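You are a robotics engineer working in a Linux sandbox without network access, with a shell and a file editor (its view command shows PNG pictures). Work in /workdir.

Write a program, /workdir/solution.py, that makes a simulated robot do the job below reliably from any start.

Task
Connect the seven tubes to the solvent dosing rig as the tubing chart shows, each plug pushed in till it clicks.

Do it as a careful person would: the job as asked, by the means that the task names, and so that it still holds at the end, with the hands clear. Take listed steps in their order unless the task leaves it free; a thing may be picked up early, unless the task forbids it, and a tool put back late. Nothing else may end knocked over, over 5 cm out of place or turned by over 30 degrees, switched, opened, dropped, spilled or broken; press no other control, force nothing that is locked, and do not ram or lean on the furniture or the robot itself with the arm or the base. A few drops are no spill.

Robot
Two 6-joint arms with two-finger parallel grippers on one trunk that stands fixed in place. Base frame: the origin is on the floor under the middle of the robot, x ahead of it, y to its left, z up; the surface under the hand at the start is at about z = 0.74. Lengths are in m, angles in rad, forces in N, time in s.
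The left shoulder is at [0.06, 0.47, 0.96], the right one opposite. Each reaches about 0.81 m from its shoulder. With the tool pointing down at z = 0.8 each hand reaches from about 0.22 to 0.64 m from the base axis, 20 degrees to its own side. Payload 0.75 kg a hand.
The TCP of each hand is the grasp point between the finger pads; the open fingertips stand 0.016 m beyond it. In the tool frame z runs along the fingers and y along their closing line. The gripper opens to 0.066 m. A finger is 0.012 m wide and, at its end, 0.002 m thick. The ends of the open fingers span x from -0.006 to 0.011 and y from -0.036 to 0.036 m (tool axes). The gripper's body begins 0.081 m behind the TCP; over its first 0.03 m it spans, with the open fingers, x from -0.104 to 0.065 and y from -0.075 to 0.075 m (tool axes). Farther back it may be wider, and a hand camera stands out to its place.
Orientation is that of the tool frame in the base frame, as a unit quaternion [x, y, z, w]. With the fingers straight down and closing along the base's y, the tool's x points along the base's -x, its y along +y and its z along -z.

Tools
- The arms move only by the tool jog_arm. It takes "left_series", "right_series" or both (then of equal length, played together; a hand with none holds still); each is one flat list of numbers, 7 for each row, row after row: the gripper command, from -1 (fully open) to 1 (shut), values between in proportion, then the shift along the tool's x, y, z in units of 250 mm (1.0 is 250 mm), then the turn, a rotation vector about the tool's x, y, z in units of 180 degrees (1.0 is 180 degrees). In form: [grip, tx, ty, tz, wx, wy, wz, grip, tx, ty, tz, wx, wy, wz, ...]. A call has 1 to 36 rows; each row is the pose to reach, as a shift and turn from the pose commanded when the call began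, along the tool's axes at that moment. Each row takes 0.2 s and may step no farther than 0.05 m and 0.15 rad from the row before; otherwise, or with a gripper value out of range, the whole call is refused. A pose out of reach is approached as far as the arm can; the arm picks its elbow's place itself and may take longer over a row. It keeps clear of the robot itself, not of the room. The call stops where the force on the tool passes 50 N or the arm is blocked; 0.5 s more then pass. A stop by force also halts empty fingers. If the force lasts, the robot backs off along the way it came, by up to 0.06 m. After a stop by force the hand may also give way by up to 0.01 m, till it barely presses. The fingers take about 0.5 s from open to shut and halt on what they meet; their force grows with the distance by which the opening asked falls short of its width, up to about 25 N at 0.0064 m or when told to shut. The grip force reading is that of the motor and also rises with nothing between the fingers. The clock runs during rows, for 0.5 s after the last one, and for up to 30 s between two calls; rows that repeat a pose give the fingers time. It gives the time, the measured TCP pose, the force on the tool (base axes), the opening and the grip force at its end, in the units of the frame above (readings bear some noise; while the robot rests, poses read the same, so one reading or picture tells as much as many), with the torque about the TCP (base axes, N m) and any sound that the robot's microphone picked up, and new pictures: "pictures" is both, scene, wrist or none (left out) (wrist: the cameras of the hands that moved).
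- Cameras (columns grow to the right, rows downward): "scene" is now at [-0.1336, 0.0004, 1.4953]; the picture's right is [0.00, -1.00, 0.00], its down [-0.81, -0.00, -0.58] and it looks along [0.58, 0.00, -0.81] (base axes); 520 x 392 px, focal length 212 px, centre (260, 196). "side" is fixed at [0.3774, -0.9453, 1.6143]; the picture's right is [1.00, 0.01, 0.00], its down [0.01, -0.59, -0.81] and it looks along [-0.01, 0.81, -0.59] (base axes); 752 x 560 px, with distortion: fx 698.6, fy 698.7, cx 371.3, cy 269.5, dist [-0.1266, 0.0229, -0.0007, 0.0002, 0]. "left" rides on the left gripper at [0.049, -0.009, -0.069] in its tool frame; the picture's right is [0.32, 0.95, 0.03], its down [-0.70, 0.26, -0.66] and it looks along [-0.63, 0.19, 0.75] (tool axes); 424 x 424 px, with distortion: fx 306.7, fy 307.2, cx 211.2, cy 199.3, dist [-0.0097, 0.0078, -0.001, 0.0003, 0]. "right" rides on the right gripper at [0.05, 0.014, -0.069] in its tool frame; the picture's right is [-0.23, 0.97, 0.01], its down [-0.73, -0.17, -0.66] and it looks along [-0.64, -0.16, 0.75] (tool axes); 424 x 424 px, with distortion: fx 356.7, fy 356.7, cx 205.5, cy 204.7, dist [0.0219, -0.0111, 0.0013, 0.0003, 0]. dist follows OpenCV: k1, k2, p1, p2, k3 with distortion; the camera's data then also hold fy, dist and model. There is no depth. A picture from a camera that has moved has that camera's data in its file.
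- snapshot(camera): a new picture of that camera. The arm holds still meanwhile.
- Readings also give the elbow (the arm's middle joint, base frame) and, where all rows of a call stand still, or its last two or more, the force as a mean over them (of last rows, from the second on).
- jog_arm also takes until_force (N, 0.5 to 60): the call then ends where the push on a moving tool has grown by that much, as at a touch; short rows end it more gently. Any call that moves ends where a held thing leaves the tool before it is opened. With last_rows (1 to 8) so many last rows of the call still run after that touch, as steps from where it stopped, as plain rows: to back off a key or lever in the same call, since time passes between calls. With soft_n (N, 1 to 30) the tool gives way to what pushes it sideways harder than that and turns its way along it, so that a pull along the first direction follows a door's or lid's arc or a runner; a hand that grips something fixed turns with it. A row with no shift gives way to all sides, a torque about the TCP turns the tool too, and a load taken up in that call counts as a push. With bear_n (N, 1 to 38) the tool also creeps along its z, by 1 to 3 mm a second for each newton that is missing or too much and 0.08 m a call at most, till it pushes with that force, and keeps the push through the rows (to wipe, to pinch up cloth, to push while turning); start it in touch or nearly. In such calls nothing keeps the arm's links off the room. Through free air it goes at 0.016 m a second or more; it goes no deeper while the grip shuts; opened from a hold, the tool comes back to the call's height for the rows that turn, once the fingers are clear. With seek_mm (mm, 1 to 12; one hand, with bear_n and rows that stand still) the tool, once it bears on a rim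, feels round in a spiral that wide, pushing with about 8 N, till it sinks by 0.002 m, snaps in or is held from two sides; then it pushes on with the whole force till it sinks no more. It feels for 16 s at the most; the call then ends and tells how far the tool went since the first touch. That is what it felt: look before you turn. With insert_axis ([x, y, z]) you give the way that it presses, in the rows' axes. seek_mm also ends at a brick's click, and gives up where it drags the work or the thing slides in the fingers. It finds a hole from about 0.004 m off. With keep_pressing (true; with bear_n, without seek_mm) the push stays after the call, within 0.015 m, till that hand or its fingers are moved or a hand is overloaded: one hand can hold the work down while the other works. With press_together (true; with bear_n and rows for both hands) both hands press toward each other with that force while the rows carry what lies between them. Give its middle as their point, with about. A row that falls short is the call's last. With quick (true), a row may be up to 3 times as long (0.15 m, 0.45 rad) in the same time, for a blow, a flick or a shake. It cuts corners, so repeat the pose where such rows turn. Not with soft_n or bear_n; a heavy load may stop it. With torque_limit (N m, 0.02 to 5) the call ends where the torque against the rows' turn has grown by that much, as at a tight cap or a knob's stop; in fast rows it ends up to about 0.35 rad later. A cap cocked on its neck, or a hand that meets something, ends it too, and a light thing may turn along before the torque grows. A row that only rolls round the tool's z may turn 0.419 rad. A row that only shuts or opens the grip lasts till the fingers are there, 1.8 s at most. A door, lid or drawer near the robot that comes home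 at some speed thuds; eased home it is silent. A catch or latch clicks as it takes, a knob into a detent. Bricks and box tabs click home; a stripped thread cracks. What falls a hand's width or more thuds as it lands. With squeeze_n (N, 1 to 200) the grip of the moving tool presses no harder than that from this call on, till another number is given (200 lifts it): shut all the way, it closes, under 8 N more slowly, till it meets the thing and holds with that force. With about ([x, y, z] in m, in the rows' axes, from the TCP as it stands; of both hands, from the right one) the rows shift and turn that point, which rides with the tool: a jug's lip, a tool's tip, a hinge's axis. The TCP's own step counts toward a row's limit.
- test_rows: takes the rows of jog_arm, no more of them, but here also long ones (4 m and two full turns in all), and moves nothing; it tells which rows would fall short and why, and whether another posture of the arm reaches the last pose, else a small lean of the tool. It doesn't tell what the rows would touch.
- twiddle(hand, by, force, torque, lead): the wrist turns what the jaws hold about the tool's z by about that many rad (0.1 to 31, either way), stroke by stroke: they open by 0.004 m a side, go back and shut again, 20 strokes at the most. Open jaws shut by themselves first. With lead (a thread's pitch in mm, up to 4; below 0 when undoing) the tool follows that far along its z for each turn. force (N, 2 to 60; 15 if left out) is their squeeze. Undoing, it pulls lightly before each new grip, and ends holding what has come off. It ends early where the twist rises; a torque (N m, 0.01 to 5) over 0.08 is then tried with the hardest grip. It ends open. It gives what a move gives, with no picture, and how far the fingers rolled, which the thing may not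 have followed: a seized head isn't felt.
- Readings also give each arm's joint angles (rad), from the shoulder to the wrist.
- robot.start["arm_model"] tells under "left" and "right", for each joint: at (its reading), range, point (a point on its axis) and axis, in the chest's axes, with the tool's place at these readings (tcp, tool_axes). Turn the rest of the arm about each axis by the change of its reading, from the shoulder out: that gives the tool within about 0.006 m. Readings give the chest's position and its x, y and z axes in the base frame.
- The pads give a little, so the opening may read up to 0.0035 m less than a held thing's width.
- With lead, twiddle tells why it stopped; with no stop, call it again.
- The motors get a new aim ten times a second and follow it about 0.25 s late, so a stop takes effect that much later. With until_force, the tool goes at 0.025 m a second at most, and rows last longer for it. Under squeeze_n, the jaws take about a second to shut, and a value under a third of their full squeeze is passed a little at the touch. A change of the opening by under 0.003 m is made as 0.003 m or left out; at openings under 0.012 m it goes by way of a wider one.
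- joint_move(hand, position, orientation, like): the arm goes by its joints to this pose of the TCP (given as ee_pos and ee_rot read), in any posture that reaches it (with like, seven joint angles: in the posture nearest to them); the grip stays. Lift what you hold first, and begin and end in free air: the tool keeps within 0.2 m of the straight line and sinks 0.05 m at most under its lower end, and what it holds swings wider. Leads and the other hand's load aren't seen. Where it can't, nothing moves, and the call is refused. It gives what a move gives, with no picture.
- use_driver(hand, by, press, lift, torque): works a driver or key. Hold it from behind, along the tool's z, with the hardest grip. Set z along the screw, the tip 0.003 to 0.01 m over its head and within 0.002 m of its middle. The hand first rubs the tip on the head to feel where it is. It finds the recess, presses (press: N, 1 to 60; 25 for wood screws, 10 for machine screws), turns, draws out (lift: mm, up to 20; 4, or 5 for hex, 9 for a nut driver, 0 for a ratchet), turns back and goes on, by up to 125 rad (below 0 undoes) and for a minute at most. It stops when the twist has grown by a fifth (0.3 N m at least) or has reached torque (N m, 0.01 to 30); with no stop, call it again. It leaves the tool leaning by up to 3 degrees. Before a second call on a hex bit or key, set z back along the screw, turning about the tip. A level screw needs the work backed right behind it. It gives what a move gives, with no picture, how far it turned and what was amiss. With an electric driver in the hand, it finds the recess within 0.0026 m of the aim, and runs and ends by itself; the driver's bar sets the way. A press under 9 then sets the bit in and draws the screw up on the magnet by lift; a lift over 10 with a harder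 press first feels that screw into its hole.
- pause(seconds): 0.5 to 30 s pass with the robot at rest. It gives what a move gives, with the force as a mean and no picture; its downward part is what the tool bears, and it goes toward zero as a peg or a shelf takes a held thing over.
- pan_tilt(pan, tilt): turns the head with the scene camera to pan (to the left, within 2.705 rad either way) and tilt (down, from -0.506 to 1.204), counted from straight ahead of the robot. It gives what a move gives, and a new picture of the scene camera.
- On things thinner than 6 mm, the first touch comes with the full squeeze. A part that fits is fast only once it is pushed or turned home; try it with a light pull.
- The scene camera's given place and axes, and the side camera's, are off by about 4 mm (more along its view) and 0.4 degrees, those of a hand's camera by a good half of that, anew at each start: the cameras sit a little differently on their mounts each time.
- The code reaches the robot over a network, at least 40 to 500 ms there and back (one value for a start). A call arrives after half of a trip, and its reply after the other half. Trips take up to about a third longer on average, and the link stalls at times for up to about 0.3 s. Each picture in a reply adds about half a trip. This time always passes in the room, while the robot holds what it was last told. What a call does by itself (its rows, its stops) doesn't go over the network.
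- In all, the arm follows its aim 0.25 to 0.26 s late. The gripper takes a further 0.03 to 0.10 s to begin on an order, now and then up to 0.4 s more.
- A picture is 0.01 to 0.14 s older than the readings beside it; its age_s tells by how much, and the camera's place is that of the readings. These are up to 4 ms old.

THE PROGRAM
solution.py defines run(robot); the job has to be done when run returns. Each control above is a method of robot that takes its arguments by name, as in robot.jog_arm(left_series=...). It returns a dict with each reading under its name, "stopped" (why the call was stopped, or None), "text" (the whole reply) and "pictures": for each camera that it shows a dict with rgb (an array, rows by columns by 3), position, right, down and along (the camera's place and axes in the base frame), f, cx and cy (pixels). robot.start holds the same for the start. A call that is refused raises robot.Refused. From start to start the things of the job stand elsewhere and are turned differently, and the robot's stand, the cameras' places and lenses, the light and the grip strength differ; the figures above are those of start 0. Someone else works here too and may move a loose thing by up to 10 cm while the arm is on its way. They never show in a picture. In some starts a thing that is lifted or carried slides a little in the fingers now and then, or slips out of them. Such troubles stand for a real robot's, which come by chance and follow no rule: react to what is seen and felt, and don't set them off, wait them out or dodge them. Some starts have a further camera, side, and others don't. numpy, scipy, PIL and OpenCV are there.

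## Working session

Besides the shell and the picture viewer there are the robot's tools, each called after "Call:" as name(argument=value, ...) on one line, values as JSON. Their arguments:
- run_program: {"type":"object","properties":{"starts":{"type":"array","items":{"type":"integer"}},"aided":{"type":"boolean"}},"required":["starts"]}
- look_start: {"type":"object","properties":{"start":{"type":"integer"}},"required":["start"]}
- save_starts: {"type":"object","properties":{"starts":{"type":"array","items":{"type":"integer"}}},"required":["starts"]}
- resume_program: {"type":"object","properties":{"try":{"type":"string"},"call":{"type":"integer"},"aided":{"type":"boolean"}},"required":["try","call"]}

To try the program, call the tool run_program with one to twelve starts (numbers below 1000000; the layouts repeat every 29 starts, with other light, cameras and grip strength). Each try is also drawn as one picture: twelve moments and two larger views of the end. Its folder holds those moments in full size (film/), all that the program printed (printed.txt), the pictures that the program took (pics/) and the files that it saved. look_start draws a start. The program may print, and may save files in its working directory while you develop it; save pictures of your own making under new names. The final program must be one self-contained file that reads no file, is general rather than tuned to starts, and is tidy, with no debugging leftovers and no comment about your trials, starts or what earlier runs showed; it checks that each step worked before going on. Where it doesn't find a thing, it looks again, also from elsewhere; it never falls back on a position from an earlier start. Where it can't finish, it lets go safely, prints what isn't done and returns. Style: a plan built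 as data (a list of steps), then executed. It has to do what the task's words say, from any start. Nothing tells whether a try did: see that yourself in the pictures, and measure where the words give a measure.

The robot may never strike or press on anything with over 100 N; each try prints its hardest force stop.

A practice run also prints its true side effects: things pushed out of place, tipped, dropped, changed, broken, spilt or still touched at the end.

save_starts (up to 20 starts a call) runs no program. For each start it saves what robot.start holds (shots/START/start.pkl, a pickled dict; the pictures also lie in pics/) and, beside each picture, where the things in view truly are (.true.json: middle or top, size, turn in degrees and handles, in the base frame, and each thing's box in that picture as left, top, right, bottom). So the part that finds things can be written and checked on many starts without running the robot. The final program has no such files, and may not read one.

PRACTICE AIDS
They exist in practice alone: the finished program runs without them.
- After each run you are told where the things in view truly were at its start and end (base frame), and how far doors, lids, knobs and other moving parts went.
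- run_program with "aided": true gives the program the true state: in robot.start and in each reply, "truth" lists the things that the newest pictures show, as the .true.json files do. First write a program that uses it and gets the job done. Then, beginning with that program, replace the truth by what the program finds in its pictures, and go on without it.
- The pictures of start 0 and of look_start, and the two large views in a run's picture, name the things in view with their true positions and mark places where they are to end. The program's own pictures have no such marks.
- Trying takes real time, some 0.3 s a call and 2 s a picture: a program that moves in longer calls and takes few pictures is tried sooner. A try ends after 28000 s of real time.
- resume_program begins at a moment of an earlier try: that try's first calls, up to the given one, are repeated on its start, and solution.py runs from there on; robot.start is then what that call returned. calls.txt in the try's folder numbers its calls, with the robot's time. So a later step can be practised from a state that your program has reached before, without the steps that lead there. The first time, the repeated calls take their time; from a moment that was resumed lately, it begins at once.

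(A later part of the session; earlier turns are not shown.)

```bash
cd /workdir; cat src/a_head.py src/b_rig.py
```

```text
"""Connect the seven tubes to the solvent dosing rig as its tubing chart shows.

The rig's labels and ports serve to calibrate both arms, the chart gives the
plan, and every plug is then found, picked, eased into its port and pushed till
it clicks.  Lengths are in m, angles in rad, forces in N, places in the base frame.
"""
from collections import Counter
from contextlib import suppress
from dataclasses import dataclass
from functools import cache, cached_property
from itertools import combinations, product

import cv2
import numpy as np
from scipy import ndimage
from scipy.optimize import least_squares
from scipy.signal import find_peaks
from scipy.sparse import csr_matrix
from scipy.sparse.csgraph import dijkstra
from scipy.spatial.transform import Rotation

MM = 1e-3
DEG = np.pi / 180
UP = np.array([0.0, 0.0, 1.0])
TABLE_GUESS = 0.74

HUES = {"red": (-18, 12), "orange": (14, 38), "yellow": (41, 72),
        "green": (90, 165), "blue": (195, 240), "purple": (250, 300)}
BLACK = "black"
COLOURS = (*HUES, BLACK)


# ------------------------------------------------------------------ geometry

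def rot_y(a):
    c, s = np.cos(a), np.sin(a)
    return np.array([[c, 0, s], [0, 1, 0], [-s, 0, c]])


def rot_z(a):
    c, s = np.cos(a), np.sin(a)
    return np.array([[c, -s, 0], [s, c, 0], [0, 0, 1]])


def turn(vector):
    return cv2.Rodrigues(np.asarray(vector, float))[0]


def turn_vector(matrix):
    return Rotation.from_matrix(matrix).as_rotvec()


def unit(v):
    return v / np.linalg.norm(v)


def wrap(a):
    return (a + np.pi) % (2 * np.pi) - np.pi


def heading(yaw):
    return np.array([np.cos(yaw), np.sin(yaw), 0.0])


def tool_axes(yaw, pitch, roll=0.0):
    """Fingers down, swung forward along yaw by pitch, then rolled about that heading."""
    return turn(roll * heading(yaw)) @ rot_z(yaw) @ rot_y(np.pi - pitch)


class Chain:
    """Closed-form kinematics of one arm, with the mirrored joints' signs folded in."""

    JOINTS = [0, 1, 3, 4, 5, 6]

    def __init__(self, model, chest):
        point = np.array(model["point"])
        side = np.sign(model["axis"][0][2])
        upper = point[3] - point[1]
        self.sign = np.array([side, 1, 1, side, 1, side])
        self.range = np.array(model["range"])[self.JOINTS]
        self.shoulder = point[1] + np.round(chest, 3)
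        self.upper = np.linalg.norm(upper)
        self.fore = np.linalg.norm(point[5] - point[3])
        self.tool = np.linalg.norm(model["tcp"] - point[5])
        self.crook = np.arctan2(upper @ heading(side * model["at"][0]), upper[2]) - model["at"][1]

    def from_reading(self, angles):
        return np.array(angles)[self.JOINTS] * self.sign

    def to_reading(self, q):
        return np.insert(q * self.sign, 2, 0.0).tolist()

    def elbow_and_wrist(self, q):
        out, a, b = heading(q[0]), q[1] + self.crook, q[1] + q[2]
        elbow = self.shoulder + self.upper * (out * np.sin(a) + UP * np.cos(a))
        return elbow, elbow + self.fore * (out * np.sin(b) + UP * np.cos(b))

    def pose(self, q):
        axes = rot_z(q[0]) @ rot_y(q[1] + q[2]) @ rot_z(q[3]) @ rot_y(q[4]) @ rot_z(q[5])
        return self.elbow_and_wrist(q)[1] + self.tool * axes[:, 2], axes

    def joints(self, place, axes):
        """Elbow-up, wrist-down joint angles for a tool pose, or None if it is too far."""
        w = place - self.tool * axes[:, 2] - self.shoulder
        cosine = (w @ w - self.upper ** 2 - self.fore ** 2) / (2 * self.upper * self.fore)
        if abs(cosine) > 1:
            return None
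        bend, swing = np.arccos(cosine), np.arctan2(w[1], w[0])
        lean = (np.arctan2(np.hypot(w[0], w[1]), w[2])
                - np.arctan2(self.fore * np.sin(bend), self.upper + self.fore * cosine))
        m = (rot_z(swing) @ rot_y(lean + bend)).T @ axes
        return np.array([swing, lean - self.crook, bend + self.crook, np.arctan2(m[1, 2], m[0, 2]),
                         np.arccos(np.clip(m[2, 2], -1, 1)), np.arctan2(m[2, 1], -m[2, 0])])

    def levers(self, q):
        """Motion of the TCP for a unit turn of each joint (6 x 3)."""
        place, axes = self.pose(q)
        elbow, wrist = self.elbow_and_wrist(q)
        fore = rot_z(q[0]) @ rot_y(q[1] + q[2])
        pivots = [self.shoulder, self.shoulder, elbow, wrist, wrist, wrist]
        about = [UP, fore[:, 1], fore[:, 1], fore[:, 2], (fore @ rot_z(q[3]))[:, 1], axes[:, 2]]
        return np.cross(about, place - np.array(pivots))

    def ease(self, q):
        """How far a posture is from joint limits, a straight elbow and a straight wrist."""
        if q is None:
            return -1.0
        return min((q - self.range[:, 0]).min(), (self.range[:, 1] - q).min(),
                   q[2] - self.crook - 0.25, q[4] - 0.12)


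# ------------------------------------------------------------------- pictures

def ramp(x, low, high):
    return np.clip((x - low) / (high - low), 0, 1)


def hue_share(hue, colour):
    low, high = HUES[colour]
    away = np.abs((hue - (low + high) / 2 + 180) % 360 - 180) - (high - low) / 2
    return ramp(away, 2.5, -0.5)


class Picture:
    """A white-balanced picture with its camera's lens and pose."""

    def __init__(self, data):
        self.place = np.array(data["position"], float)
        self.axes = np.column_stack([data["right"], data["down"], data["along"]])
        self.focal = np.array([data["f"], data.get("fy", data["f"])])
        self.centre = np.array([data["cx"], data["cy"]])
        self.dist = data.get("dist", np.zeros(5))
        rgb = np.asarray(data["rgb"], np.float32)
        pixels = cv2.blur(rgb, (3, 3))[::3, ::3].reshape(-1, 3)
        lit = pixels[(pixels.max(1) < 245) & (pixels.min(1) > 70)]
        cast = np.median(lit / lit.mean(1, keepdims=True), axis=0) if len(lit) > 50 else 1.0
        balanced = np.minimum(rgb / cast, 255 / np.max(cast)) / 255
        self.rgb = cv2.GaussianBlur(balanced.astype(np.float32), (0, 0), 0.5)
        self.grey = self.rgb.mean(-1)
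        self.hue, self.saturation, self.value = cv2.split(cv2.cvtColor(self.rgb, cv2.COLOR_RGB2HSV))
        self.chroma = self.saturation * self.value

    def project(self, points, pose=None):
        """Pixels of points; those far outside the view are put far outside the picture."""
        place, axes = pose or (self.place, self.axes)
        local = (np.asarray(points) - place) @ axes
        depth = np.maximum(local[..., 2], 1e-4)
        x, y = np.clip(local[..., 0] / depth, -1.6, 1.6), np.clip(local[..., 1] / depth, -1.6, 1.6)
        k1, k2, p1, p2, k3 = self.dist
        r2 = np.minimum(x * x + y * y, 1.5)
        radial = 1 + r2 * (k1 + r2 * (k2 + r2 * k3))
        bent = np.stack([x * radial + 2 * p1 * x * y + p2 * (r2 + 2 * x * x),
                         y * radial + p1 * (r2 + 2 * y * y) + 2 * p2 * x * y], -1)
        return bent * self.focal + self.centre

    def sample(self, layer, points, outside=0.0):
        """Values of an image layer at a two-dimensional array of points."""
        return cv2.remap(layer, self.project(points).astype(np.float32), None, cv2.INTER_LINEAR,
                         borderMode=cv2.BORDER_CONSTANT, borderValue=outside)


# ------------------------------------------------------------------------ rig

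PORT_Y = np.array([303, 245, 187, 131, 101, 71, 41, 11, -19, -49, -116.5, -187.5, -245.5, -303.5]) * MM
TANK_PORTS = (0, 1, 2, 11, 12, 13)
VALVE_PORTS = (3, 4, 5, 6, 7, 8)
OUT_PORT, PUMP_PORT = 9, 10
HOLE_RADIUS = 3.15 * MM
LABEL_HEIGHT, LABEL_SIZE = 57.7 * MM, (46.8 * MM, 23.5 * MM)
PORT_OVER_TABLE = 44 * MM
RIG_MARKS = np.array([(0, y, 0) for y in PORT_Y] + [(0, PORT_Y[i], LABEL_HEIGHT) for i in TANK_PORTS])


class Rig:
    """Pose and size of the rig.  Its own axes run into its face, to the left and up."""

    def __init__(self, state):
        self.state = np.array(state, float)
        self.origin, self.yaw, self.scale = self.state[:3], self.state[3], self.state[4]
        self.axes = rot_z(self.yaw)
        self.inward, self.left = self.axes[:, 0], self.axes[:, 1]
        self.table = self.origin[2] - PORT_OVER_TABLE * self.scale

    def at(self, local):
        return self.origin + self.scale * np.asarray(local) @ self.axes.T

    def local(self, points):
        return (np.asarray(points) - self.origin) @ self.axes / self.scale

    def port(self, index):
        return self.at(RIG_MARKS[index])


def tank_pattern():
    """Points on the tanks, weighted up where they are coloured and down where they are plain."""
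    spots = [(0, y, z, 1) for y in (-17, 0, 17) for z in (51, 64)] + [(35, 0, 92, 2)]
    spots += [(0, y, z, -0.5) for y in (-17, 0, 17) for z in (30, 10, -15)]
    spots += [(0, y, 58, -0.5) for y in (-29, 29)] + [(8, y, 78, -0.5) for y in (-20, 20)]
    spots = np.array(spots, float)
    points = np.concatenate([spots[:, :3] * MM + (0, PORT_Y[i], 0) for i in TANK_PORTS])
    return points, np.tile(spots[:, 3], len(TANK_PORTS)) / 8


def colourfulness(picture):
    return ramp(picture.chroma / (picture.value + 0.1), 0.1, 0.35)


def spot_rig(picture):
    """Rough pose of the rig in a picture from the head, and about how many tanks matched."""
    points, weights = tank_pattern()
    layer = colourfulness(picture)
    state = np.array([0.55, 0.0, TABLE_GUESS + PORT_OVER_TABLE, 0.0, 1.0])
    for (reach_x, reach_y), step, yaws, scales in (((0.2, 0.35), 0.01, np.arange(-0.44, 0.45, 0.04), [1.0]),
                                                   ((0.021, 0.021), 0.003, np.arange(-0.05, 0.051, 0.01),
                                                    np.arange(0.92, 1.09, 0.02))):
        shifts = np.array(list(product(np.arange(-reach_x, reach_x, step), np.arange(-reach_y, reach_y, step), [0])))
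        found = []
        for yaw, scale in product(state[3] + yaws, scales):
            scores = picture.sample(layer, Rig([*state[:3], yaw, scale]).at(points) + shifts[:, None]) @ weights
            found.append((scores.max(), *(state[:3] + shifts[scores.argmax()]), yaw, scale))
        score, *state = max(found)
        state = np.array(state)
    return Rig(state), score


def lock_on(picture, rig):
    """Turn a hand picture's camera till the tanks lie where the rig's pose puts them."""
    points, weights = tank_pattern()
    layer = colourfulness(picture)
    for reach, step in ((9 * DEG, 1 * DEG), (1.5 * DEG, 0.25 * DEG)):
        turns = Rotation.from_rotvec(list(product(np.arange(-reach, reach + step / 2, step), repeat=3))).as_matrix()
        scores = picture.sample(layer, picture.place + (rig.at(points) - picture.place) @ turns) @ weights
        picture.axes = turns[scores.argmax()] @ picture.axes
    return scores.max()


def square_grid(reach, step):
    ticks = np.arange(-round(reach / step), round(reach / step) + 1) * step
    return np.meshgrid(ticks, ticks, indexing="ij")


def best_match(patch, template):
    """Index of the patch cell under the template's middle where it fits best, and how well."""
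    fit = cv2.matchTemplate(patch, cv2.GaussianBlur(template.astype(np.float32), (0, 0), 2.5), cv2.TM_CCOEFF_NORMED)
    corner = np.unravel_index(fit.argmax(), fit.shape)
    inside = all(0 < c < n - 1 for c, n in zip(corner, fit.shape))
    return tuple(c + n // 2 for c, n in zip(corner, template.shape)), fit.max() * inside


def find_mark(picture, rig, index, slack):
    """Pixel of a port's hole or a tank's label, or None."""
    ray = rig.at(RIG_MARKS[index]) - picture.place
    if unit(ray) @ rig.inward < 0.4 or unit(ray) @ picture.axes[:, 2] < 0.75 or np.linalg.norm(ray) > 0.45:
        return None
    if index < len(PORT_Y):
        step, reach, layer = 0.2 * MM, 6.4 * MM, picture.grey
        template = np.hypot(*square_grid(reach, step)) > HOLE_RADIUS
    else:
        step, reach, layer = 0.4 * MM, 28 * MM, picture.chroma
        y, z = square_grid(reach, step)
        template = ((abs(y) < LABEL_SIZE[0] / 2) & (abs(z) < LABEL_SIZE[1] / 2))[:, 30:-30]
    y, z = square_grid(reach + slack, step)
    points = rig.at(RIG_MARKS[index] + np.stack([0 * y, y, z], -1))
    cell, fit = best_match(picture.sample(layer, points), template)
    return picture.project(points[cell]) if fit > (0.85 if index < len(PORT_Y) else 0.93) else None


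def box_distance(points, boxes):
    """Least distance from points to boxes (x0, x1, y0, y1, top) that stand on the ground."""
    p = points[:, None]
    gaps = np.stack([np.maximum(boxes[:, 0] - p[..., 0], p[..., 0] - boxes[:, 1]),
                     np.maximum(boxes[:, 2] - p[..., 1], p[..., 1] - boxes[:, 3]), p[..., 2] - boxes[:, 4]])
    return (np.linalg.norm(np.maximum(gaps, 0), axis=0) + np.minimum(gaps.max(0), 0)).min()


RIG_BOXES = np.array([(0, 70, 159, 332, 79), (0, 70, -332, -80, 79), (0, 70, -80, 159, 35),
                      (14, 70, 159, 332, 97), (12, 70, -332, -80, 97), (22, 70, -80, 159, 66),
                      (0, 80, -352, 352, -39), (110, 600, -260, 260, 120), (170, 600, -260, 260, 330)]) * MM
SEATED_BOX = np.array([-36, 0, -7, 7, 7]) * MM
ROBOT_STAND = np.array([(-0.5, 0.175, -0.63, 0.63, 0.832)])
```

```bash
cd /workdir; cat src/c_arm.py
```

```text
# ----------------------------------------------------------------------- arms

OPEN, SHUT = 66 * MM, 0.0
FINGERTIPS = np.array([(8, -33.5, 17), (8, 33.5, 17)]) * MM
SAG = np.array([0, 17, 10, 0, -1, 0]) * 1e-3
PLAY = np.array([3.5, 12, 10, 4, 4, 5]) * 1e-3
RUN_UP = np.array([12, 36, 36, 14, 14, 18]) * 1e-3
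STIFFNESS = np.array([90.0, 265, 227, 60, 100, 36])
ERROR_SPREAD = np.r_[np.array([1, 1, 1, 3, 3, 3, 0.25, 0.25, 0.25]) * DEG, [2 * MM] * 3]
ROW_SHIFT, ROW_TURN, MOST_ROWS = 0.04, 0.125, 36


class Setback(Exception):
    """A step did not work this time."""


def hand_outline(opening):
    """Corner points of the fingers, the gripper's body and its camera, in the tool frame."""
    fingers = [(x, side * (opening / 2 / MM + y), z)
               for z, xs, thick in ((17, (-3, 8), 2), (0, (-10, 13), 10), (-25, (-21, 20), 18), (-50, (-32, 27), 28))
               for x in xs for y in (0, thick) for side in (-1, 1)]
    rail = product((-40, 20), range(-75, 76, 25), (-74, -100))
    camera = product((65,), (-30, 30), (-70, -95))
    bracket = product((-110, -85, -60), (-25, 25), (-88, -135))
    wrist = product((-45, 45), (-45, 45), (-160, -240))
    return np.array([*fingers, *rail, *camera, *bracket, *wrist]) * MM


class Arm:
    """One arm: its readings, its calibration and the pose last commanded."""

    def __init__(self, robot, name):
        self.robot, self.name = robot, name
        self.chain = Chain(robot.start["arm_model"][name], robot.start["chest position"])
        self.side = np.sign(self.chain.shoulder[1])
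        self.error = np.zeros(12)  # joint offsets, then the camera's turn and shift on its mount
        self.sounds = []
        self.fingers = None
        self.hold = None
        self.opening = OPEN
        self.take(robot.start)
        self.aim = self.q.copy()
        place, axes = self.chain.pose(self.q)
        self.eye = (robot.start["pictures"][name]["position"] - place) @ axes

    def take(self, reply):
        q = self.chain.from_reading(reply[self.name + "_joint angles"])
        miss = reply[self.name + "_ee_pos"] - self.chain.pose(q)[0]
        levers = self.chain.levers(q)
        self.q = q + levers @ np.linalg.solve(levers.T @ levers + 1e-4 * np.eye(3), miss)
        self.gap = reply[self.name + "_finger_gap"]
        self.sounds.append(str(reply.get("heard") or ""))
        self.reply = reply

    def heard(self, *words):
        return any(word in sound for word in words for sound in self.sounds)

    @property
    def posture(self):
        """The true joint angles."""
        return self.q + self.error[:6]

    @property
    def place(self):
        return self.chain.pose(self.posture)[0]

    @property
    def axes(self):
        return self.chain.pose(self.posture)[1]

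    @property
    def intended(self):
        """The posture that the last command stands for."""
        return self.aim + SAG + self.error[:6]

    def aim_for(self, posture):
        return posture - self.error[:6] - SAG

    def balls(self, posture):
        """Middles of balls, 0.05 m in radius, that cover the forearm and the hand."""
        place, axes = self.chain.pose(posture)
        hand = np.array([(0, 0, -20), (0, 45, -80), (0, -45, -80), (-75, 0, -110), (30, 0, -90), (0, 0, -140)]) * MM
        return np.r_[np.linspace(*self.chain.elbow_and_wrist(posture), 6), place + hand @ axes.T]

    def camera_pose(self, view, error):
        place, axes = self.chain.pose(view.q + error[:6])
        return place + axes @ (view.mount[0] + error[9:]), axes @ turn(error[6:9]) @ view.mount[1]

    def view(self):
        """The hand camera's picture at this pose, with the camera where it truly is."""
        pictures = self.reply.get("pictures") or {}
        if self.name not in pictures:
            pictures = self.robot.snapshot(camera=self.name)["pictures"]
        view = Picture(pictures[self.name])
        place, axes = self.chain.pose(self.q)
        view.q, view.mount = self.q, ((view.place - place) @ axes, axes.T @ view.axes)
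        view.place, view.axes = self.camera_pose(view, self.error)
        view.fingers = self.fingers
        return view

    def swing_to(self, posture):
        """Go by the joints through free air; this also pins down the commanded pose."""
        aim = self.aim_for(posture)
        place, axes = self.chain.pose(aim)
        self.take(self.robot.joint_move(hand=self.name, position=place.tolist(), like=self.chain.to_reading(aim),
                                        orientation=Rotation.from_matrix(axes).as_quat().tolist()))
        self.aim = self.q.copy() if self.reply["stopped"] else aim

    def play(self, aims, opening=None, picture=False):
        """Run the motors through a list of aims, a row each."""
        if opening is not None:
            self.opening = opening
        aims = self.in_short_steps(aims)
        for first in range(0, len(aims), MOST_ROWS):
            part = aims[first:first + MOST_ROWS]
            origin, frame = self.chain.pose(self.aim)
            rows = [(2 * self.opening / -OPEN + 1, *((place - origin) @ frame / 0.25), *(turn_vector(frame.T @ axes) / np.pi))
                    for place, axes in map(self.chain.pose, part)]
            call = {self.name + "_series": np.ravel(rows).tolist()}
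            if picture and first + MOST_ROWS >= len(aims):
                call["pictures"] = "wrist"
            self.take(self.robot.jog_arm(**call))
            self.aim = part[-1]
            if self.reply["stopped"]:
                self.aim = self.q.copy()
                raise Setback(f"the {self.name} arm was stopped: {self.reply['stopped']}")

    def in_short_steps(self, aims):
        steps, last = [], self.aim
        for aim in aims:
            steps += self.between(last, aim, 1.15)
            last = aim
        return steps

    def between(self, start, end, stride=1.0):
        """Postures on the joints' straight way to end, close enough to be rows."""
        count = 1
        while True:
            way = np.linspace(start, end, count + 1)
            poses = [self.chain.pose(q) for q in way]
            widest = max(max(np.linalg.norm(b[0] - a[0]) / ROW_SHIFT, np.linalg.norm(turn_vector(a[1].T @ b[1])) / ROW_TURN)
                         for a, b in zip(poses, poses[1:])) / stride
            if widest <= 1:
                return list(way[1:])
            count = max(count + 1, int(count * widest))

    def straight(self, start, end, shift=ROW_SHIFT):
        """Postures on the TCP's straight way between two postures, or None if the arm can't follow it."""
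        (p0, r0), (p1, r1) = self.chain.pose(start), self.chain.pose(end)
        twist = turn_vector(r0.T @ r1)
        count = int(max(np.linalg.norm(p1 - p0) / shift, np.linalg.norm(twist) / ROW_TURN)) + 1
        way = [self.chain.joints(p0 + (p1 - p0) * t, r0 @ turn(twist * t)) for t in np.arange(1, count + 1) / count]
        if min(map(self.chain.ease, way)) < -0.05 or np.abs(np.diff([start, *way], axis=0)).max() > 0.35:
            return None
        return way


class Workspace:
    """Both arms and the rig: finds poses and ways that keep clear of everything fixed."""

    def __init__(self, robot):
        self.robot = robot
        self.arms = [Arm(robot, "left"), Arm(robot, "right")]
        self.rig = None
        self.seated = set()

    def other(self, arm):
        return self.arms[arm is self.arms[0]]

    def clearance(self, place, axes, opening, seated=None):
        """Room between the hand and the rig, its plugs, the chart and the robot's stand."""
        points = place + hand_outline(opening) @ axes.T
        boxes = np.array([*RIG_BOXES, *(SEATED_BOX + PORT_Y[i] * np.array([0, 0, 1, 1, 0]) for i in seated or self.seated)])
        return min(box_distance(self.rig.local(points), boxes), box_distance(points, ROBOT_STAND) - 0.01)

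    def apart(self, arm, posture):
        mine, theirs = arm.balls(posture), self.other(arm).balls(self.other(arm).posture)
        return np.linalg.norm(mine[:, None] - theirs, axis=-1).min() > 0.135

    def reach(self, arm, place, axes, opening, room, seated=None):
        """The posture for a tool pose if it is an easy one with that much room, else None."""
        posture = arm.chain.joints(place, axes)
        if posture is None or min(arm.chain.ease(posture), arm.chain.ease(arm.aim_for(posture))) < 0.05:
            return None
        return posture if self.clearance(place, axes, opening, seated) >= room else None

    def way(self, arm, goal):
        """Postures that lead to goal, no lower and no nearer to anything than need be."""
        start = arm.intended
        ends = [arm.chain.pose(q) for q in (start, goal)]
        room = min(0.02, *(self.clearance(*pose, arm.opening) - 2 * MM for pose in ends))
        floor = min(self.rig.table + 0.075, *(pose[0][2] - 5 * MM for pose in ends))

        def clear(posture):
            place, axes = arm.chain.pose(posture)
            return place[2] > floor and self.clearance(place, axes, arm.opening) > room and self.apart(arm, posture)

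        def leg(a, b):
            return next((way for way in (arm.straight(a, b), arm.between(a, b)) if way and all(map(clear, way))), None)

        direct = leg(start, goal)
        if direct:
            return direct
        for (back, rise), share in product(((0.04, 0.02), (0, 0.06), (0.09, 0.04), (0.04, 0.12), (0.1, 0.2)), (0.5, 0, 1)):
            place, axes = arm.chain.pose(start + share * (goal - start))
            via = self.reach(arm, place - back * self.rig.inward + rise * UP, axes, arm.opening, room)
            first = via is not None and leg(start, via)
            second = first and leg(via, goal)
            if second:
                return first + second
        raise Setback(f"no clear way for the {arm.name} arm")

    def go(self, arm, goal, opening=None, picture=False, slow=False):
        way = self.way(arm, goal)
        if slow:
            way = [q for a, b in zip([arm.intended] + way, way) for q in ((a + b) / 2, b)]
        arm.play([arm.aim_for(q) for q in way + way[-1:] * picture], opening, picture)

    def draw_up(self, arm, goal, senses):
        """Go to goal with every joint turning in the given sense at the end; gives the joints' lag."""
        run_up = goal - senses * (RUN_UP - PLAY)
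        aims = [arm.aim_for(q) for q in self.way(arm, run_up)]
        arm.play(aims + list(np.linspace(aims[-1], arm.aim_for(goal + senses * PLAY), 3)))
        return arm.posture - arm.aim

    def viewpoint(self, arm, target, distance, yaw, pitch, sight=(0, 0, 0.005)):
        """A posture near the one asked for, from which the camera sees target past the tool point sight."""
        changes = sorted(product((0, 1, -1, 2, -2, 3, -3), (0, 1, -1, 2), (0, 1, -1, 2, -2), (0, 1, 2)),
                         key=lambda change: np.square(change).sum())
        for d_yaw, d_pitch, roll, d_distance in changes:
            axes = tool_axes(yaw + 0.25 * d_yaw, pitch + 8 * DEG * d_pitch, 14 * DEG * roll)
            place = target - axes @ (arm.eye + (distance + 0.025 * d_distance) * unit(sight - arm.eye))
            posture = self.reach(arm, place, axes, OPEN, 0.025) if place[2] > self.rig.table + 0.06 else None
            if posture is not None and self.apart(arm, posture):
                return posture
        raise Setback(f"the {arm.name} camera can't get a view")

    def look(self, arm, *args, **kwargs):
        self.go(arm, self.viewpoint(arm, *args, **kwargs), OPEN, picture=True)
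        return arm.view()

    def rest_posture(self, arm):
        return arm.chain.joints(arm.chain.shoulder + (0.27, 0.03 * arm.side, 0.07), tool_axes(-arm.side * 0.9, 10 * DEG))

    def rest(self, arm):
        if np.abs(arm.intended - self.rest_posture(arm)).max() > 0.05:
            self.go(arm, self.rest_posture(arm), OPEN)


# ---------------------------------------------------------------- calibration

class Calibration:
    """Fits the rig's pose and both arms' errors to the rig's marks and the fingertips as seen."""

    def __init__(self, space):
        self.space = space
        self.rough = space.rig.state
        self.views = {arm: [] for arm in space.arms}
        self.marks = []
        self.tips = []

    def add(self, arm, view):
        """Take in a view of the rig; gives the number of marks found in it."""
        self.views[arm].append(view)
        fresh = not any(seen[0] is arm for seen in self.marks)
        if fresh and lock_on(view, self.space.rig) < 1.0:
            return 0
        found = {i: find_mark(view, self.space.rig, i, (9 if i < len(PORT_Y) else 14) * MM) for i in range(len(RIG_MARKS))}
        found = {i: pixel for i, pixel in found.items() if pixel is not None}
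        if len(found) < (3 if fresh else 1):
            return 0
        self.marks.append((arm, view, list(found), np.array(list(found.values()))))
        self.solve()
        return len(found)

    def add_fingers(self, arm):
        """The open fingers are what stays dark in all views; their tips tie the camera to the hand."""
        views = self.views[arm]
        bright = np.sort([view.value / np.percentile(view.value, 80) for view in views], axis=0)[-2].astype(np.float32)
        arm.fingers = cv2.dilate(cv2.morphologyEx(np.uint8(bright < 0.5), cv2.MORPH_OPEN, np.ones((5, 5))),
                                 np.ones((9, 9))) > 0
        x, y = square_grid(3 * MM, 0.1 * MM)
        corner = (y < 0) | (x > -0.22 * y)
        x, y = square_grid(11 * MM, 0.1 * MM)
        for tip in FINGERTIPS:
            pixels = views[0].project(tip + np.stack([x, np.sign(tip[1]) * y, 0 * x], -1), views[0].mount)
            cell, fit = best_match(cv2.remap(bright, pixels.astype(np.float32), None, cv2.INTER_LINEAR), corner)
            if fit > 0.85:
                self.tips.append((arm, views[0], tip, pixels[cell]))
        self.solve()

    def solve(self):
        arms = self.space.arms

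        def misses(x):
            rig, errors = Rig(x[:5]), dict(zip(arms, x[5:].reshape(2, 12)))
            parts = [view.project(rig.at(RIG_MARKS[indices]), arm.camera_pose(view, errors[arm])) - pixels
                     for arm, view, indices, pixels in self.marks]
            parts += [view.project(tip, (view.mount[0] + errors[arm][9:], turn(errors[arm][6:9]) @ view.mount[1])) - pixel
                      for arm, view, tip, pixel in self.tips]
            return np.concatenate([part.ravel() / 0.5 for part in parts] + [(x - prior) / spread])

        prior = np.r_[self.rough, np.zeros(24)]
        spread = np.r_[0.015, 0.015, 0.01, 0.03, 0.04, ERROR_SPREAD, ERROR_SPREAD]
        fit = least_squares(misses, np.r_[self.space.rig.state, arms[0].error, arms[1].error],
                            x_scale=spread, loss="soft_l1", f_scale=1.5, max_nfev=15, ftol=1e-3)
        self.space.rig = Rig(fit.x[:5])
        arms[0].error, arms[1].error = fit.x[5:].reshape(2, 12)
        self.miss = np.median(np.abs(fit.fun[:-len(prior)]))
```

```bash
cd /workdir; cat src/d_see.py
```

```text
# ---------------------------------------------------------------------- chart

def chart_points(rig, rise, y):
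    """Points on the leaning plane behind the rig where the chart about stands."""
    return rig.at(np.stack([0.1 + 0.7 * rise, y, rise], -1))


def spot_chart(picture, rig):
    """How far to the left of the rig's middle the chart's colours are centred."""
    rise, y = np.meshgrid(np.arange(0.16, 0.3, 2 * MM), np.arange(-0.45, 0.45, 2 * MM))
    coloured = y[picture.sample(colourfulness(picture), chart_points(rig, rise, y)) > 0.6]
    return np.percentile(coloured, (4, 96)).mean() if len(coloured) > 50 else 0.0


def read_chart(view, rig, middle):
    """Tube colour for each port, left to right, or None.

    The chart draws the ports in a row with a coloured lead hanging from each,
    so a level cut just below them meets every colour exactly twice.
    """
    rise, y = np.meshgrid(np.arange(0.1, 0.32, 1.5 * MM), np.arange(0.38, -0.38, -0.7 * MM), indexing="ij")
    paper = cv2.blur(cv2.dilate(cv2.blur(view.rgb, (3, 3)), np.ones((13, 13))), (13, 13))
    readings = Counter()
    for slope in np.arange(-0.12, 0.121, 0.008):
        sheet = chart_points(rig, rise + slope * y, middle + y)
        cuts = view.sample(view.rgb / (paper + 1e-3), sheet, (1, 1, 1))
        for cut, hue in zip(cuts, cv2.cvtColor(cuts, cv2.COLOR_RGB2HSV)[..., 0]):
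            ink = 1 - cut.min(1)
            leads = find_peaks(ink, prominence=0.13, width=(0, 14))[0]
            for first in range(len(leads) - len(PORT_Y) + 1):
                row = leads[first:first + len(PORT_Y)]
                if np.corrcoef(-row, PORT_Y)[0, 1] > 0.998:
                    colours = tuple(BLACK if np.ptp(cut[i]) < 0.2 * ink[i] else nearest_colour(hue[i]) for i in row)
                    if all(colours.count(colour) == 2 for colour in COLOURS):
                        readings[colours] += 1
    return max(readings, key=readings.get) if readings else None


def nearest_colour(hue):
    return min(HUES, key=lambda colour: abs(wrap((hue - np.mean(HUES[colour])) * DEG)))


# ---------------------------------------------------------------------- plugs

# Parts of a plug as (place along its axis, radius) at both ends, from the plug's middle.
BODY = np.array([(-12.2, 6.7), (12.2, 6.7)]) * MM
TAIL = np.array([(-20.7, 3.4), (-12.2, 3.9)]) * MM
STUB = np.array([(-32.0, 2.0), (-20.7, 2.0)]) * MM
PIN_TIP, PLUG_HEIGHT = 20.7 * MM, 6.3 * MM
CELL = 1.5 * MM
FIELD = np.stack(np.meshgrid(np.arange(-0.36, -0.001, CELL), np.arange(-0.6, 0.62, CELL), [-PORT_OVER_TABLE],
                             indexing="ij"), -1)[:, :, 0]


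@dataclass(eq=False)
class Plug:
    colour: str
    place: np.ndarray
    yaw: float
    match: float
    view: Picture

    @property
    def blur(self):
        """About how well its place is known: the length on the table of a pixel."""
        ray = self.view.place - self.place
        return ray @ ray / ray[2] / self.view.focal[0]


def shares(view):
    """For each tube colour, how much each pixel of a view looks like it."""
    if not hasattr(view, "shares"):
        vivid = view.chroma / (view.value + 0.04)
        view.shares = {colour: hue_share(view.hue, colour) * ramp(vivid, 0.14, 0.36) for colour in HUES}
        ground = cv2.blur(cv2.morphologyEx(view.grey, cv2.MORPH_CLOSE, np.ones((45, 45))), (15, 15))
        ground = np.maximum(ground, 0.6 * np.percentile(view.grey, 85))
        view.shares[BLACK] = ramp(view.value / ground, 0.62, 0.38) * ramp(vivid, 0.34, 0.2)
        for layer in view.shares.values():
            layer[view.fingers] = 0
    return view.shares


def cover(view, pixels, place, axis, part, grow=0.0):
    """How much of each pixel a round part of a plug covers."""
    side = unit(np.array([-axis[1], axis[0], 0.0]))
    angles = np.arange(12) * np.pi / 6
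    ring = np.outer(np.cos(angles), side) + np.outer(np.sin(angles), unit(UP - axis * axis[2]))
    outline = view.project(np.concatenate([place + along * axis + radius * ring for along, radius in part]))
    corners = outline[cv2.convexHull(outline.astype(np.float32), returnPoints=False)[:, 0]]
    edges = np.roll(corners, -1, 0) - corners
    normals = edges[:, ::-1] * (1, -1) / (np.linalg.norm(edges, axis=1, keepdims=True) + 1e-9)
    return ramp((pixels @ normals.T - (corners * normals).sum(1)).max(1) - grow, 1.2, -1.2)


def window(view, place, reach):
    """The pixels round a place that the fingers don't hide, and pixels per metre there."""
    density = view.focal[0] / np.linalg.norm(place - view.place)
    middle, half, stride = view.project(place), reach * density + 3, int(density / 1500) + 1
    ticks = [np.arange(max(0, int(m - half)), min(size, int(m + half)), stride) for m, size in zip(middle, view.grey.shape[::-1])]
    pixels = np.stack(np.meshgrid(*ticks), -1).reshape(-1, 2)
    return pixels[~view.fingers[pixels[:, 1], pixels[:, 0]]], density


def fit_plug(view, rig, colour, guess, likely_axis):
    """The plug of that colour lying near guess, fitted by its outline; match tells how well."""
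    pixels, density = window(view, guess, 0.04)
    seen = shares(view)[colour][pixels[:, 1], pixels[:, 0]]

    def parts(x, grow=0.0):
        return [cover(view, pixels, guess + (x[0] * MM, x[1] * MM, 0), heading(x[2]), part * rig.scale, grow)
                for part in (BODY, TAIL, STUB)]

    def misses(x):
        body, tail, stub = parts(x)
        return np.maximum(np.maximum(body, tail), 0.6 * stub) - seen

    yaw = min(np.arange(16) * np.pi / 8, key=lambda a: np.square(misses((0, 0, a))).sum())
    fits = [least_squares(misses, (0, 0, a), x_scale=(1, 1, 0.08), method="lm", max_nfev=28) for a in (yaw, yaw + np.pi)]
    x = min(fits, key=lambda fit: fit.cost * (1 - 0.15 * heading(fit.x[2]) @ likely_axis)).x
    body, tail, _ = parts(x)
    halo = parts(x, 1.5 + 6 * MM * density)[0] * (1 - np.max(parts(x, 1 + 1.5 * MM * density), axis=0))
    filled, tailed, spilt = (seen @ area / (area.sum() + 1) for area in (body, tail * (1 - body), halo))
    whole = min(1.0, body.sum() * (int(density / 1500) + 1) ** 2 / (270 * (MM * density) ** 2))
    return Plug(colour, guess + (x[0] * MM, x[1] * MM, 0), wrap(x[2]), whole * (0.8 * filled + 0.2 * tailed) - spilt, view)


def find_plugs(view, rig, colour, ports, near=None, likely_axis=UP):
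    """The plugs of a colour that lie on the table, the best first; any in the given ports are left out."""
    points = rig.at(FIELD + PLUG_HEIGHT * UP)
    shown = view.sample(cv2.blur(shares(view)[colour], (3, 3)), points) > 0.5
    width = cv2.distanceTransform(np.uint8(shown), cv2.DIST_L2, 5) * CELL
    blobs, count = ndimage.label(width > 4.2 * MM)
    labels = np.arange(1, count + 1)
    plugs = []
    for widest, cell in zip(ndimage.maximum(width, blobs, labels), ndimage.center_of_mass(width ** 4, blobs, labels)):
        guess = points[round(cell[0]), round(cell[1])]
        ray = view.place - guess
        if widest < 15 * MM and ray[2] > 0.5 * np.linalg.norm(ray) and (near is None or np.linalg.norm(guess - near) < 0.04):
            plugs.append(fit_plug(view, rig, colour, guess, likely_axis))
    loose = [plug for plug in plugs if plug.match > 0.5 and not any(in_line(plug, rig, port) for port in ports)]
    return distinct(sorted(loose, key=lambda plug: -plug.match))


def in_line(plug, rig, port):
    """Whether what seems to lie on the table is a plug in this port, higher up on the same line of sight."""
    off = np.cross(rig.port(port) - 0.014 * rig.inward - plug.place, unit(plug.view.place - plug.place))
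    return np.linalg.norm(off) < 0.015


def seat_depth(view, rig, colour, port):
    """How deep the pin of a plug of that colour is in a port, or None if none is seen there."""
    pixels, _ = window(view, rig.port(port) - 0.015 * rig.inward, 0.03)
    seen = shares(view)[colour][pixels[:, 1], pixels[:, 0]]

    def outline(x):
        axis = unit(rig.axes @ (1, *x[1:]))
        middle = rig.port(port) + (x[0] * MM - PIN_TIP * rig.scale) * axis
        return np.maximum(*(cover(view, pixels, middle, axis, part * rig.scale) for part in (BODY, TAIL)))

    x = least_squares(lambda x: np.r_[outline(x) - seen, 20 * x[1:]], (7, 0, 0), x_scale=(1, 0.05, 0.05)).x
    return x[0] * MM if seen @ outline(x) > 0.6 * outline(x).sum() + 20 else None


def distinct(plugs, apart=0.016):
    """The plugs without later sightings of the same one."""
    kept = []
    for plug in plugs:
        if all(other.colour != plug.colour or np.linalg.norm(other.place - plug.place) > apart for other in kept):
            kept.append(plug)
    return kept


@dataclass
class Hold:
    """How a plug sits in the fingers: its middle in the tool frame, and the tool's pitch that makes it level."""
    colour: str
    middle: np.ndarray
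    pitch: float

    @property
    def axis(self):
        return np.array([-np.cos(self.pitch), 0.0, np.sin(self.pitch)])


@cache
def plug_edges(flat=5.95, half=11.6):
    """Points beside the edges of a held plug, as [edge, point, inside or outside]; the first seven are its outline."""
    run, step = np.meshgrid(np.linspace(-1, 1, 4), (-0.45, 0.45), indexing="ij")

    def rim(along, face):
        spot = (flat + step + 2j * run) * np.exp(1j * face * np.pi / 4)
        return along + 0 * run, spot.imag, spot.real

    edges = [rim(half, face) for face in (-1, 0, 1)] + [rim(-half, face) for face in (3, 5)]
    edges += [(-19 + 1.5 * run, side * (3.1 + 1.5 * step), 0 * run) for side in (-1, 1)]
    edges += [rim(-half, face) for face in (-1, 0, 1)]
    edges += [(9 * run, side * (out * flat + step), up * flat + 0 * run) for side in (-1, 1) for out, up in ((0.414, 1), (1, 0.414))]
    return np.moveaxis(edges, 1, -1) * MM


def see_hold(arm, hold, scale):
    """The hold as the hand's camera shows it, found by the plug's edges; unchanged if they aren't plain."""
    view, marks = arm.view(), scale * plug_edges()
    layers = np.dstack([np.log(cv2.GaussianBlur(view.rgb, (0, 0), 0.6) + 0.03), shares(view)[hold.colour]]).astype(np.float32)
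    sight = unit((hold.middle - arm.eye) * (1, 0, 1))
    ways, change = np.array([sight, np.cross((0, 1, 0), sight), (0, 1, 0)]), np.zeros(4)
    for steps, counts in (((2 * MM, 0.6 * MM, 0, 2.5 * DEG), (4, 13, 0, 12)), ((0.7 * MM, 0.2 * MM, 0.3 * MM, 0.8 * DEG), (3, 3, 2, 3))):
        changes = change + np.array(list(product(*(range(-n, n + 1) for n in counts)))) * steps
        middles = hold.middle + changes[:, :3] @ ways
        frames = Rotation.from_euler("y", hold.pitch + changes[:, 3:]).as_matrix() * (-1, 1, -1)
        points = middles[:, None] + marks.reshape(-1, 3) @ frames.transpose(0, 2, 1)
        seen = view.sample(layers, arm.place + points @ arm.axes.T).reshape(-1, *marks.shape[:3], 4).mean(2)
        jumps = seen[:, :, 0] - seen[:, :, 1]
        contrast = np.linalg.norm(jumps[..., :3], axis=-1)
        scores = (contrast / (contrast + 0.25)).mean(1) + 0.3 * seen[:, :, 0, 3].mean(1) + 0.4 * jumps[:, :7, 3].mean(1)
        best = np.argmax(scores - 0.02 * np.sqrt(1 + np.square(changes / (2 * MM, 2 * MM, 0.5 * MM, 6 * DEG)).sum(1)))
        change = changes[best]
    found = Hold(hold.colour, middles[best] * (1, 0, 1), hold.pitch + change[3])
    tail = found.middle - np.linspace(0.016, 0.021, 6)[None, :, None] * found.axis
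    note('held', hold.colour, np.round(change[:2] * 1e3, 1), 'pitch', round(found.pitch / DEG, 1), 'score', round(scores[best], 2), arm.gap, hold=found.__dict__, before=hold.__dict__)
    if view.sample(layers[..., 3], arm.place + tail @ arm.axes.T).mean() < 0.1 and scores[best] > 0.85:
        raise Setback("the plug is the wrong way round in the fingers")
    return found if scores[best] > 0.83 else hold
```

```bash
cd /workdir; cat src/e_tubes.py
```

```text
# ---------------------------------------------------------------------- tubes
# Places on the table are complex numbers here, x + iy in the rig's axes, and a
# tube is a line of such nodes from the middle of one plug to that of the other.

NODES, TUBE_LENGTH = 16, 0.445
ENDS = (0, NODES - 1)
MAP = np.add.outer(np.arange(-0.36, 0.03, 2 * MM), 1j * np.arange(-0.6, 0.62, 2 * MM))
SEATS = -0.012 + 1j * PORT_Y
BENDING, PLUG_DRAG = 0.8, 4.0


@dataclass(eq=False)
class Tube:
    """A tube as last seen.  Its ports and its loose plugs are keyed by end node; node 0 has the left port."""
    colour: str
    line: np.ndarray
    ports: dict
    plugs: dict
    seated: list

    @property
    def loose(self):
        return [end for end in ENDS if end not in self.seated]

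    @cached_property
    def loop(self):
        """Its line once both ends are in."""
        return loop_between(self.ports) if self.loose else self.line


def flat(rig, place):
    x, y, _ = rig.local(place)
    return complex(x, y)


def raised(rig, spots, height):
    """Points in the base frame at a height over places on the table."""
    return rig.at(np.stack([np.real(spots), np.imag(spots), np.full(np.shape(spots), height - PORT_OVER_TABLE)], -1))


def spaced(line, count):
    along = np.r_[0, np.cumsum(np.abs(np.diff(line)))]
    return np.interp(np.linspace(0, along[-1], count), along, line)


def length(line):
    return np.abs(np.diff(line)).sum(-1)


def distance_to(line, spots):
    return np.abs(np.subtract.outer(spots, spaced(line, 80))).min(-1)


def loop_between(ports):
    """About how a tube hangs between its two ports."""
    left, right = SEATS[list(ports.values())]
    t, arm = np.linspace(0, 1, 40), np.arange(0.05, 0.4, 5 * MM)[:, None]
    bulge = 0.6j * max(0.0, 0.22 - abs(left - right))
    loops = left + (right - left) * t * t * (3 - 2 * t) + 3 * t * (1 - t) * (bulge * (1 - 2 * t) - arm)
    return spaced(loops[np.abs(length(loops) - TUBE_LENGTH).argmin()], NODES)


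def bearings(lines, seated):
    """The direction of each line at its nodes, counted so that a finished loop runs from -pi to 0."""
    angles = np.unwrap(np.angle(np.gradient(lines, axis=-1)))
    excess = (angles - np.linspace(-np.pi, 0, NODES))[..., seated or slice(None)].mean(-1, keepdims=True)
    return angles - excess + wrap(excess)


def strands(view):
    """For each tube colour, how surely each pixel of a view shows a line of it, however thin."""
    cast = cv2.medianBlur(np.uint8(255 * view.rgb), 41).astype(np.float32) + 1
    ground = cv2.blur(cv2.morphologyEx(cv2.blur(view.grey, (3, 3)), cv2.MORPH_CLOSE, np.ones((31, 31))), (9, 9))
    shade = view.rgb / (cast * ((ground + 1e-3) / cast.mean(-1))[..., None])
    ink, tint = 1 - shade.min(-1), np.ptp(shade, axis=-1)
    hue = cv2.cvtColor(shade, cv2.COLOR_RGB2HSV)[..., 0]
    core = ramp(ink / (cv2.dilate(ink, np.ones((5, 5))) + 1e-3), 0.45, 0.7) * ramp(ink, 0.08, 0.16)
    layers = {colour: core * hue_share(hue, colour) * ramp(tint, 0.03, 0.06) * ramp(tint - 0.15 * ink, 0, 0.02) for colour in HUES}
    ridge = cv2.morphologyEx(ink, cv2.MORPH_TOPHAT, np.ones((9, 9)))
    layers[BLACK] = core * np.maximum(ramp(ridge, 0.14, 0.24), shares(view)[BLACK]) * ramp(tint - 0.15 * ink, 0.02, 0)
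    return {colour: np.float32(layer * ~view.fingers) for colour, layer in layers.items()}


def find_stretch(view, rig, colour, spot):
    """Place and direction of the bit of tube that lies nearest to spot, or None."""
    x, y = square_grid(0.03, 0.5 * MM)
    spots = spot + x + 1j * y
    shown = np.uint8(view.sample(strands(view)[colour] * shares(view)[colour], raised(rig, spots, 2.5 * MM)) > 0.3)
    spots = spots[cv2.erode(shown, np.ones((3, 3))) > 0]
    if not len(spots) or abs(spots - spot).min() > 0.012:
        return None
    spots = spots[abs(spots - spots[abs(spots - spot).argmin()]) < 0.012]
    return raised(rig, spots.mean(), 2 * MM), rig.yaw + np.angle(np.square(spots - spots.mean()).sum()) / 2


class TableMap:
    """The table from above, pieced together from views: how much each place shows each colour."""

    def __init__(self, rig, views):
        self.rig, self.views = rig, views
        points = raised(rig, MAP, 3 * MM)
        self.source = np.argmax([view.sample(np.float32(~view.fingers), points) / np.linalg.norm(points - view.place, axis=-1)
                                 for view in views], axis=0)

        def pieced(layers):
            return np.choose(self.source, [view.sample(layer, points) for view, layer in zip(views, layers)])

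        light = np.log(pieced([cv2.medianBlur(view.value, 5) for view in views])[:54, abs(MAP[0].imag) < 0.35] + 0.02)
        self.edge = MAP[max(find_peaks(np.percentile(light[4:] - light[:-4], 60, axis=1), height=0.1)[0], default=0) + 2, 0].real
        lines = [strands(view) for view in views]
        self.layers = {colour: pieced([layers[colour] for layers in lines]) * (MAP.real > self.edge + 2 * MM) for colour in COLOURS}

    @staticmethod
    def cell(spot):
        return np.abs(MAP[:, 0].real - spot.real).argmin() * MAP.shape[1] + np.abs(MAP[0].imag - spot.imag).argmin()

    def seeming(self, port):
        """Where on the map a plug in this port shows."""
        eye, seat = self.views[self.source.flat[self.cell(SEATS[port] - 0.04)]].place, raised(self.rig, SEATS[port], PORT_OVER_TABLE)
        return flat(self.rig, eye + (seat - eye) * (self.rig.table - eye[2]) / (seat[2] - eye[2]))

    def ways_from(self, colour, cell):
        """Cost of the best way along that colour from a cell to all others, and each one's forerunner."""
        hidden = np.max([layer for other, layer in self.layers.items() if other != colour], axis=0)
        toll = (1 + (25 - 17 * hidden) * (1 - self.layers[colour]) ** 2).ravel()
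        index = np.arange(MAP.size).reshape(MAP.shape)
        pairs = [(index[1:], index[:-1]), (index[:, 1:], index[:, :-1]), (index[1:, 1:], index[:-1, :-1]), (index[1:, :-1], index[:-1, 1:])]
        a, b = (np.concatenate([part.ravel() for part in side]) for side in zip(*pairs))
        graph = csr_matrix(((toll[a] + toll[b]) / 2 * np.abs(MAP.flat[a] - MAP.flat[b]), (a, b)), shape=(MAP.size,) * 2)
        return dijkstra(graph, directed=False, indices=cell, return_predecessors=True)

    def far_end(self, colour, spot):
        """The farthest place to which that colour can be followed from spot."""
        on = self.layers[colour] > 0.4
        pieces = ndimage.label(cv2.dilate(np.uint8(on), np.ones((15, 15))))[0]
        on &= (pieces == pieces.flat[self.cell(spot)]) & (MAP.real < 0)
        return MAP.flat[np.argmax(self.ways_from(colour, self.cell(spot))[0] * on.ravel())] if on.any() else spot

    def follow(self, colour, start, end):
        """The tube's line between two places."""
        before = self.ways_from(colour, self.cell(end))[1]
        cells = [self.cell(start)]
        while before[cells[-1]] >= 0:
            cells.append(before[cells[-1]])
        return spaced(np.r_[start, ndimage.gaussian_filter1d(MAP.flat[cells], 2, mode="nearest")[3:-3], end], NODES)

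    def tube(self, colour, port_colours, seated_ports):
        """The tube of that colour with the plugs seen at its loose ends, or None."""
        ports = dict(zip(ENDS, (port for port, other in enumerate(port_colours) if other == colour)))
        seated = [end for end in ENDS if ports[end] in seated_ports]
        known = [(self.seeming(ports[end]), None) for end in seated]
        found = [plug for view in self.views if len(seated) < 2 for plug in find_plugs(view, self.rig, colour, ports.values())]
        found = distinct(sorted(found, key=lambda plug: 100 * plug.blur - plug.match))
        found = [(flat(self.rig, plug.place), plug) for plug in found if flat(self.rig, plug.place).real > self.edge][:3]
        choices = [(*known, *more) for more in combinations(found, 2 - len(known))]
        lines = [self.follow(colour, a[0], b[0]) for a, b in choices]
        if not any(self.likeness(colour, line) > 0.7 for line in lines) and len(seated) < 2:
            first = (known + found or [(self.far_end(colour, self.anywhere(colour)), None)])[0]
            choices.append((first, (self.far_end(colour, first[0]), None)))
            lines.append(self.follow(colour, first[0], choices[-1][1][0]))
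        line = max(lines, key=lambda line: self.likeness(colour, line))
        if seated == [ENDS[1]] or (not seated and line[0].imag < line[-1].imag):
            line = line[::-1]
        for end in seated:
            line = line + (SEATS[ports[end]] - line[end]) * ramp(abs(np.arange(NODES) - end), 4.5, 0)
        if len(seated) == 2 and length(line) < 0.6 * TUBE_LENGTH:
            line = loop_between(ports)
        plugs = {end: plug for end in ENDS for spot, plug in found[::-1] if end not in seated and abs(spot - line[end]) < 0.025}
        for end, plug in plugs.items():
            outward = self.rig.yaw + bearings(line, seated)[end] + np.pi * (end == 0)
            plug.yaw += np.pi * (np.cos(plug.yaw - outward) < -0.5)
        return Tube(colour, line, ports, plugs, seated) if length(line) > 0.08 else None

    def anywhere(self, colour):
        return MAP.flat[cv2.blur(self.layers[colour] * (MAP.real < 0), (9, 9)).argmax()]

    def likeness(self, colour, line):
        """How much a line looks like the whole tube of that colour: 1 at best."""
        cells = [self.cell(spot) for spot in spaced(line, 50)]
        shown = cv2.dilate(self.layers[colour], np.ones((5, 5))).flat[cells].mean()
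        return shown - abs(length(line) / TUBE_LENGTH - 1)


def drawn(lines, nodes, goals, turns, seated=(), release=True):
    """Where tubes come to lie when a node of each is carried to a goal and turned on the way.

    Each tube is a springy rod with dry friction on the table; its seated end nodes stay put.
    """
    count = len(lines)
    rows, steps = np.arange(count), np.diff(lines)
    lengths, angles = np.abs(steps), np.unwrap(np.angle(steps))
    grip = np.zeros((count, NODES))
    grip[rows, nodes] = 1
    seat = np.isin(np.arange(NODES), seated) * 1.0
    drag = np.r_[PLUG_DRAG, np.ones(NODES - 2), PLUG_DRAG]
    bend = np.diff(np.eye(NODES - 1), axis=0)
    bend = BENDING * bend.T @ bend
    first, first_angles, slid = lines, angles, np.full(lines.shape, 0.01)
    for share, held in [(i / 8, 1) for i in range(1, 9)] + [(1, 0)] * release:
        fixed = 1e5 * (held * grip + seat)
        clamped = 1e-3 * (fixed[:, 1:] + fixed[:, :-1])
        aim = first + share * grip * (goals - first[rows, nodes])[:, None]
        aim_angles = first_angles + share * (grip[:, 1:] + grip[:, :-1]) * turns[:, None]
        last = lines
        for _ in range(3):
            levers = np.concatenate([np.broadcast_to([1, 1j], (count, NODES, 2)),
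                                     np.tri(NODES, NODES - 1, -1) * (1j * lengths * np.exp(1j * angles))[:, None]], axis=2)
            friction = drag / np.maximum(slid, 2 * MM)
            across = levers.conj().transpose(0, 2, 1)
            slope = (across @ (friction * (lines - last) + fixed * (lines - aim))[..., None]).real
            curve = (across * (friction + fixed)[:, None] @ levers).real
            slope[:, 2:, 0] += angles @ bend + clamped * (angles - aim_angles)
            curve[:, 2:, 2:] += bend + clamped[:, None] * np.eye(NODES - 1)
            change = -np.linalg.solve(curve, slope)[..., 0]
            change /= np.maximum(1, np.abs(change[:, 2:]).max(1, keepdims=True) / 0.4)
            angles = angles + change[:, 2:]
            lines = np.cumsum(np.c_[lines[:, 0] + change[:, 0] + 1j * change[:, 1], lengths * np.exp(1j * angles)], axis=1)
            slid = np.abs(lines - last)
    return lines
```

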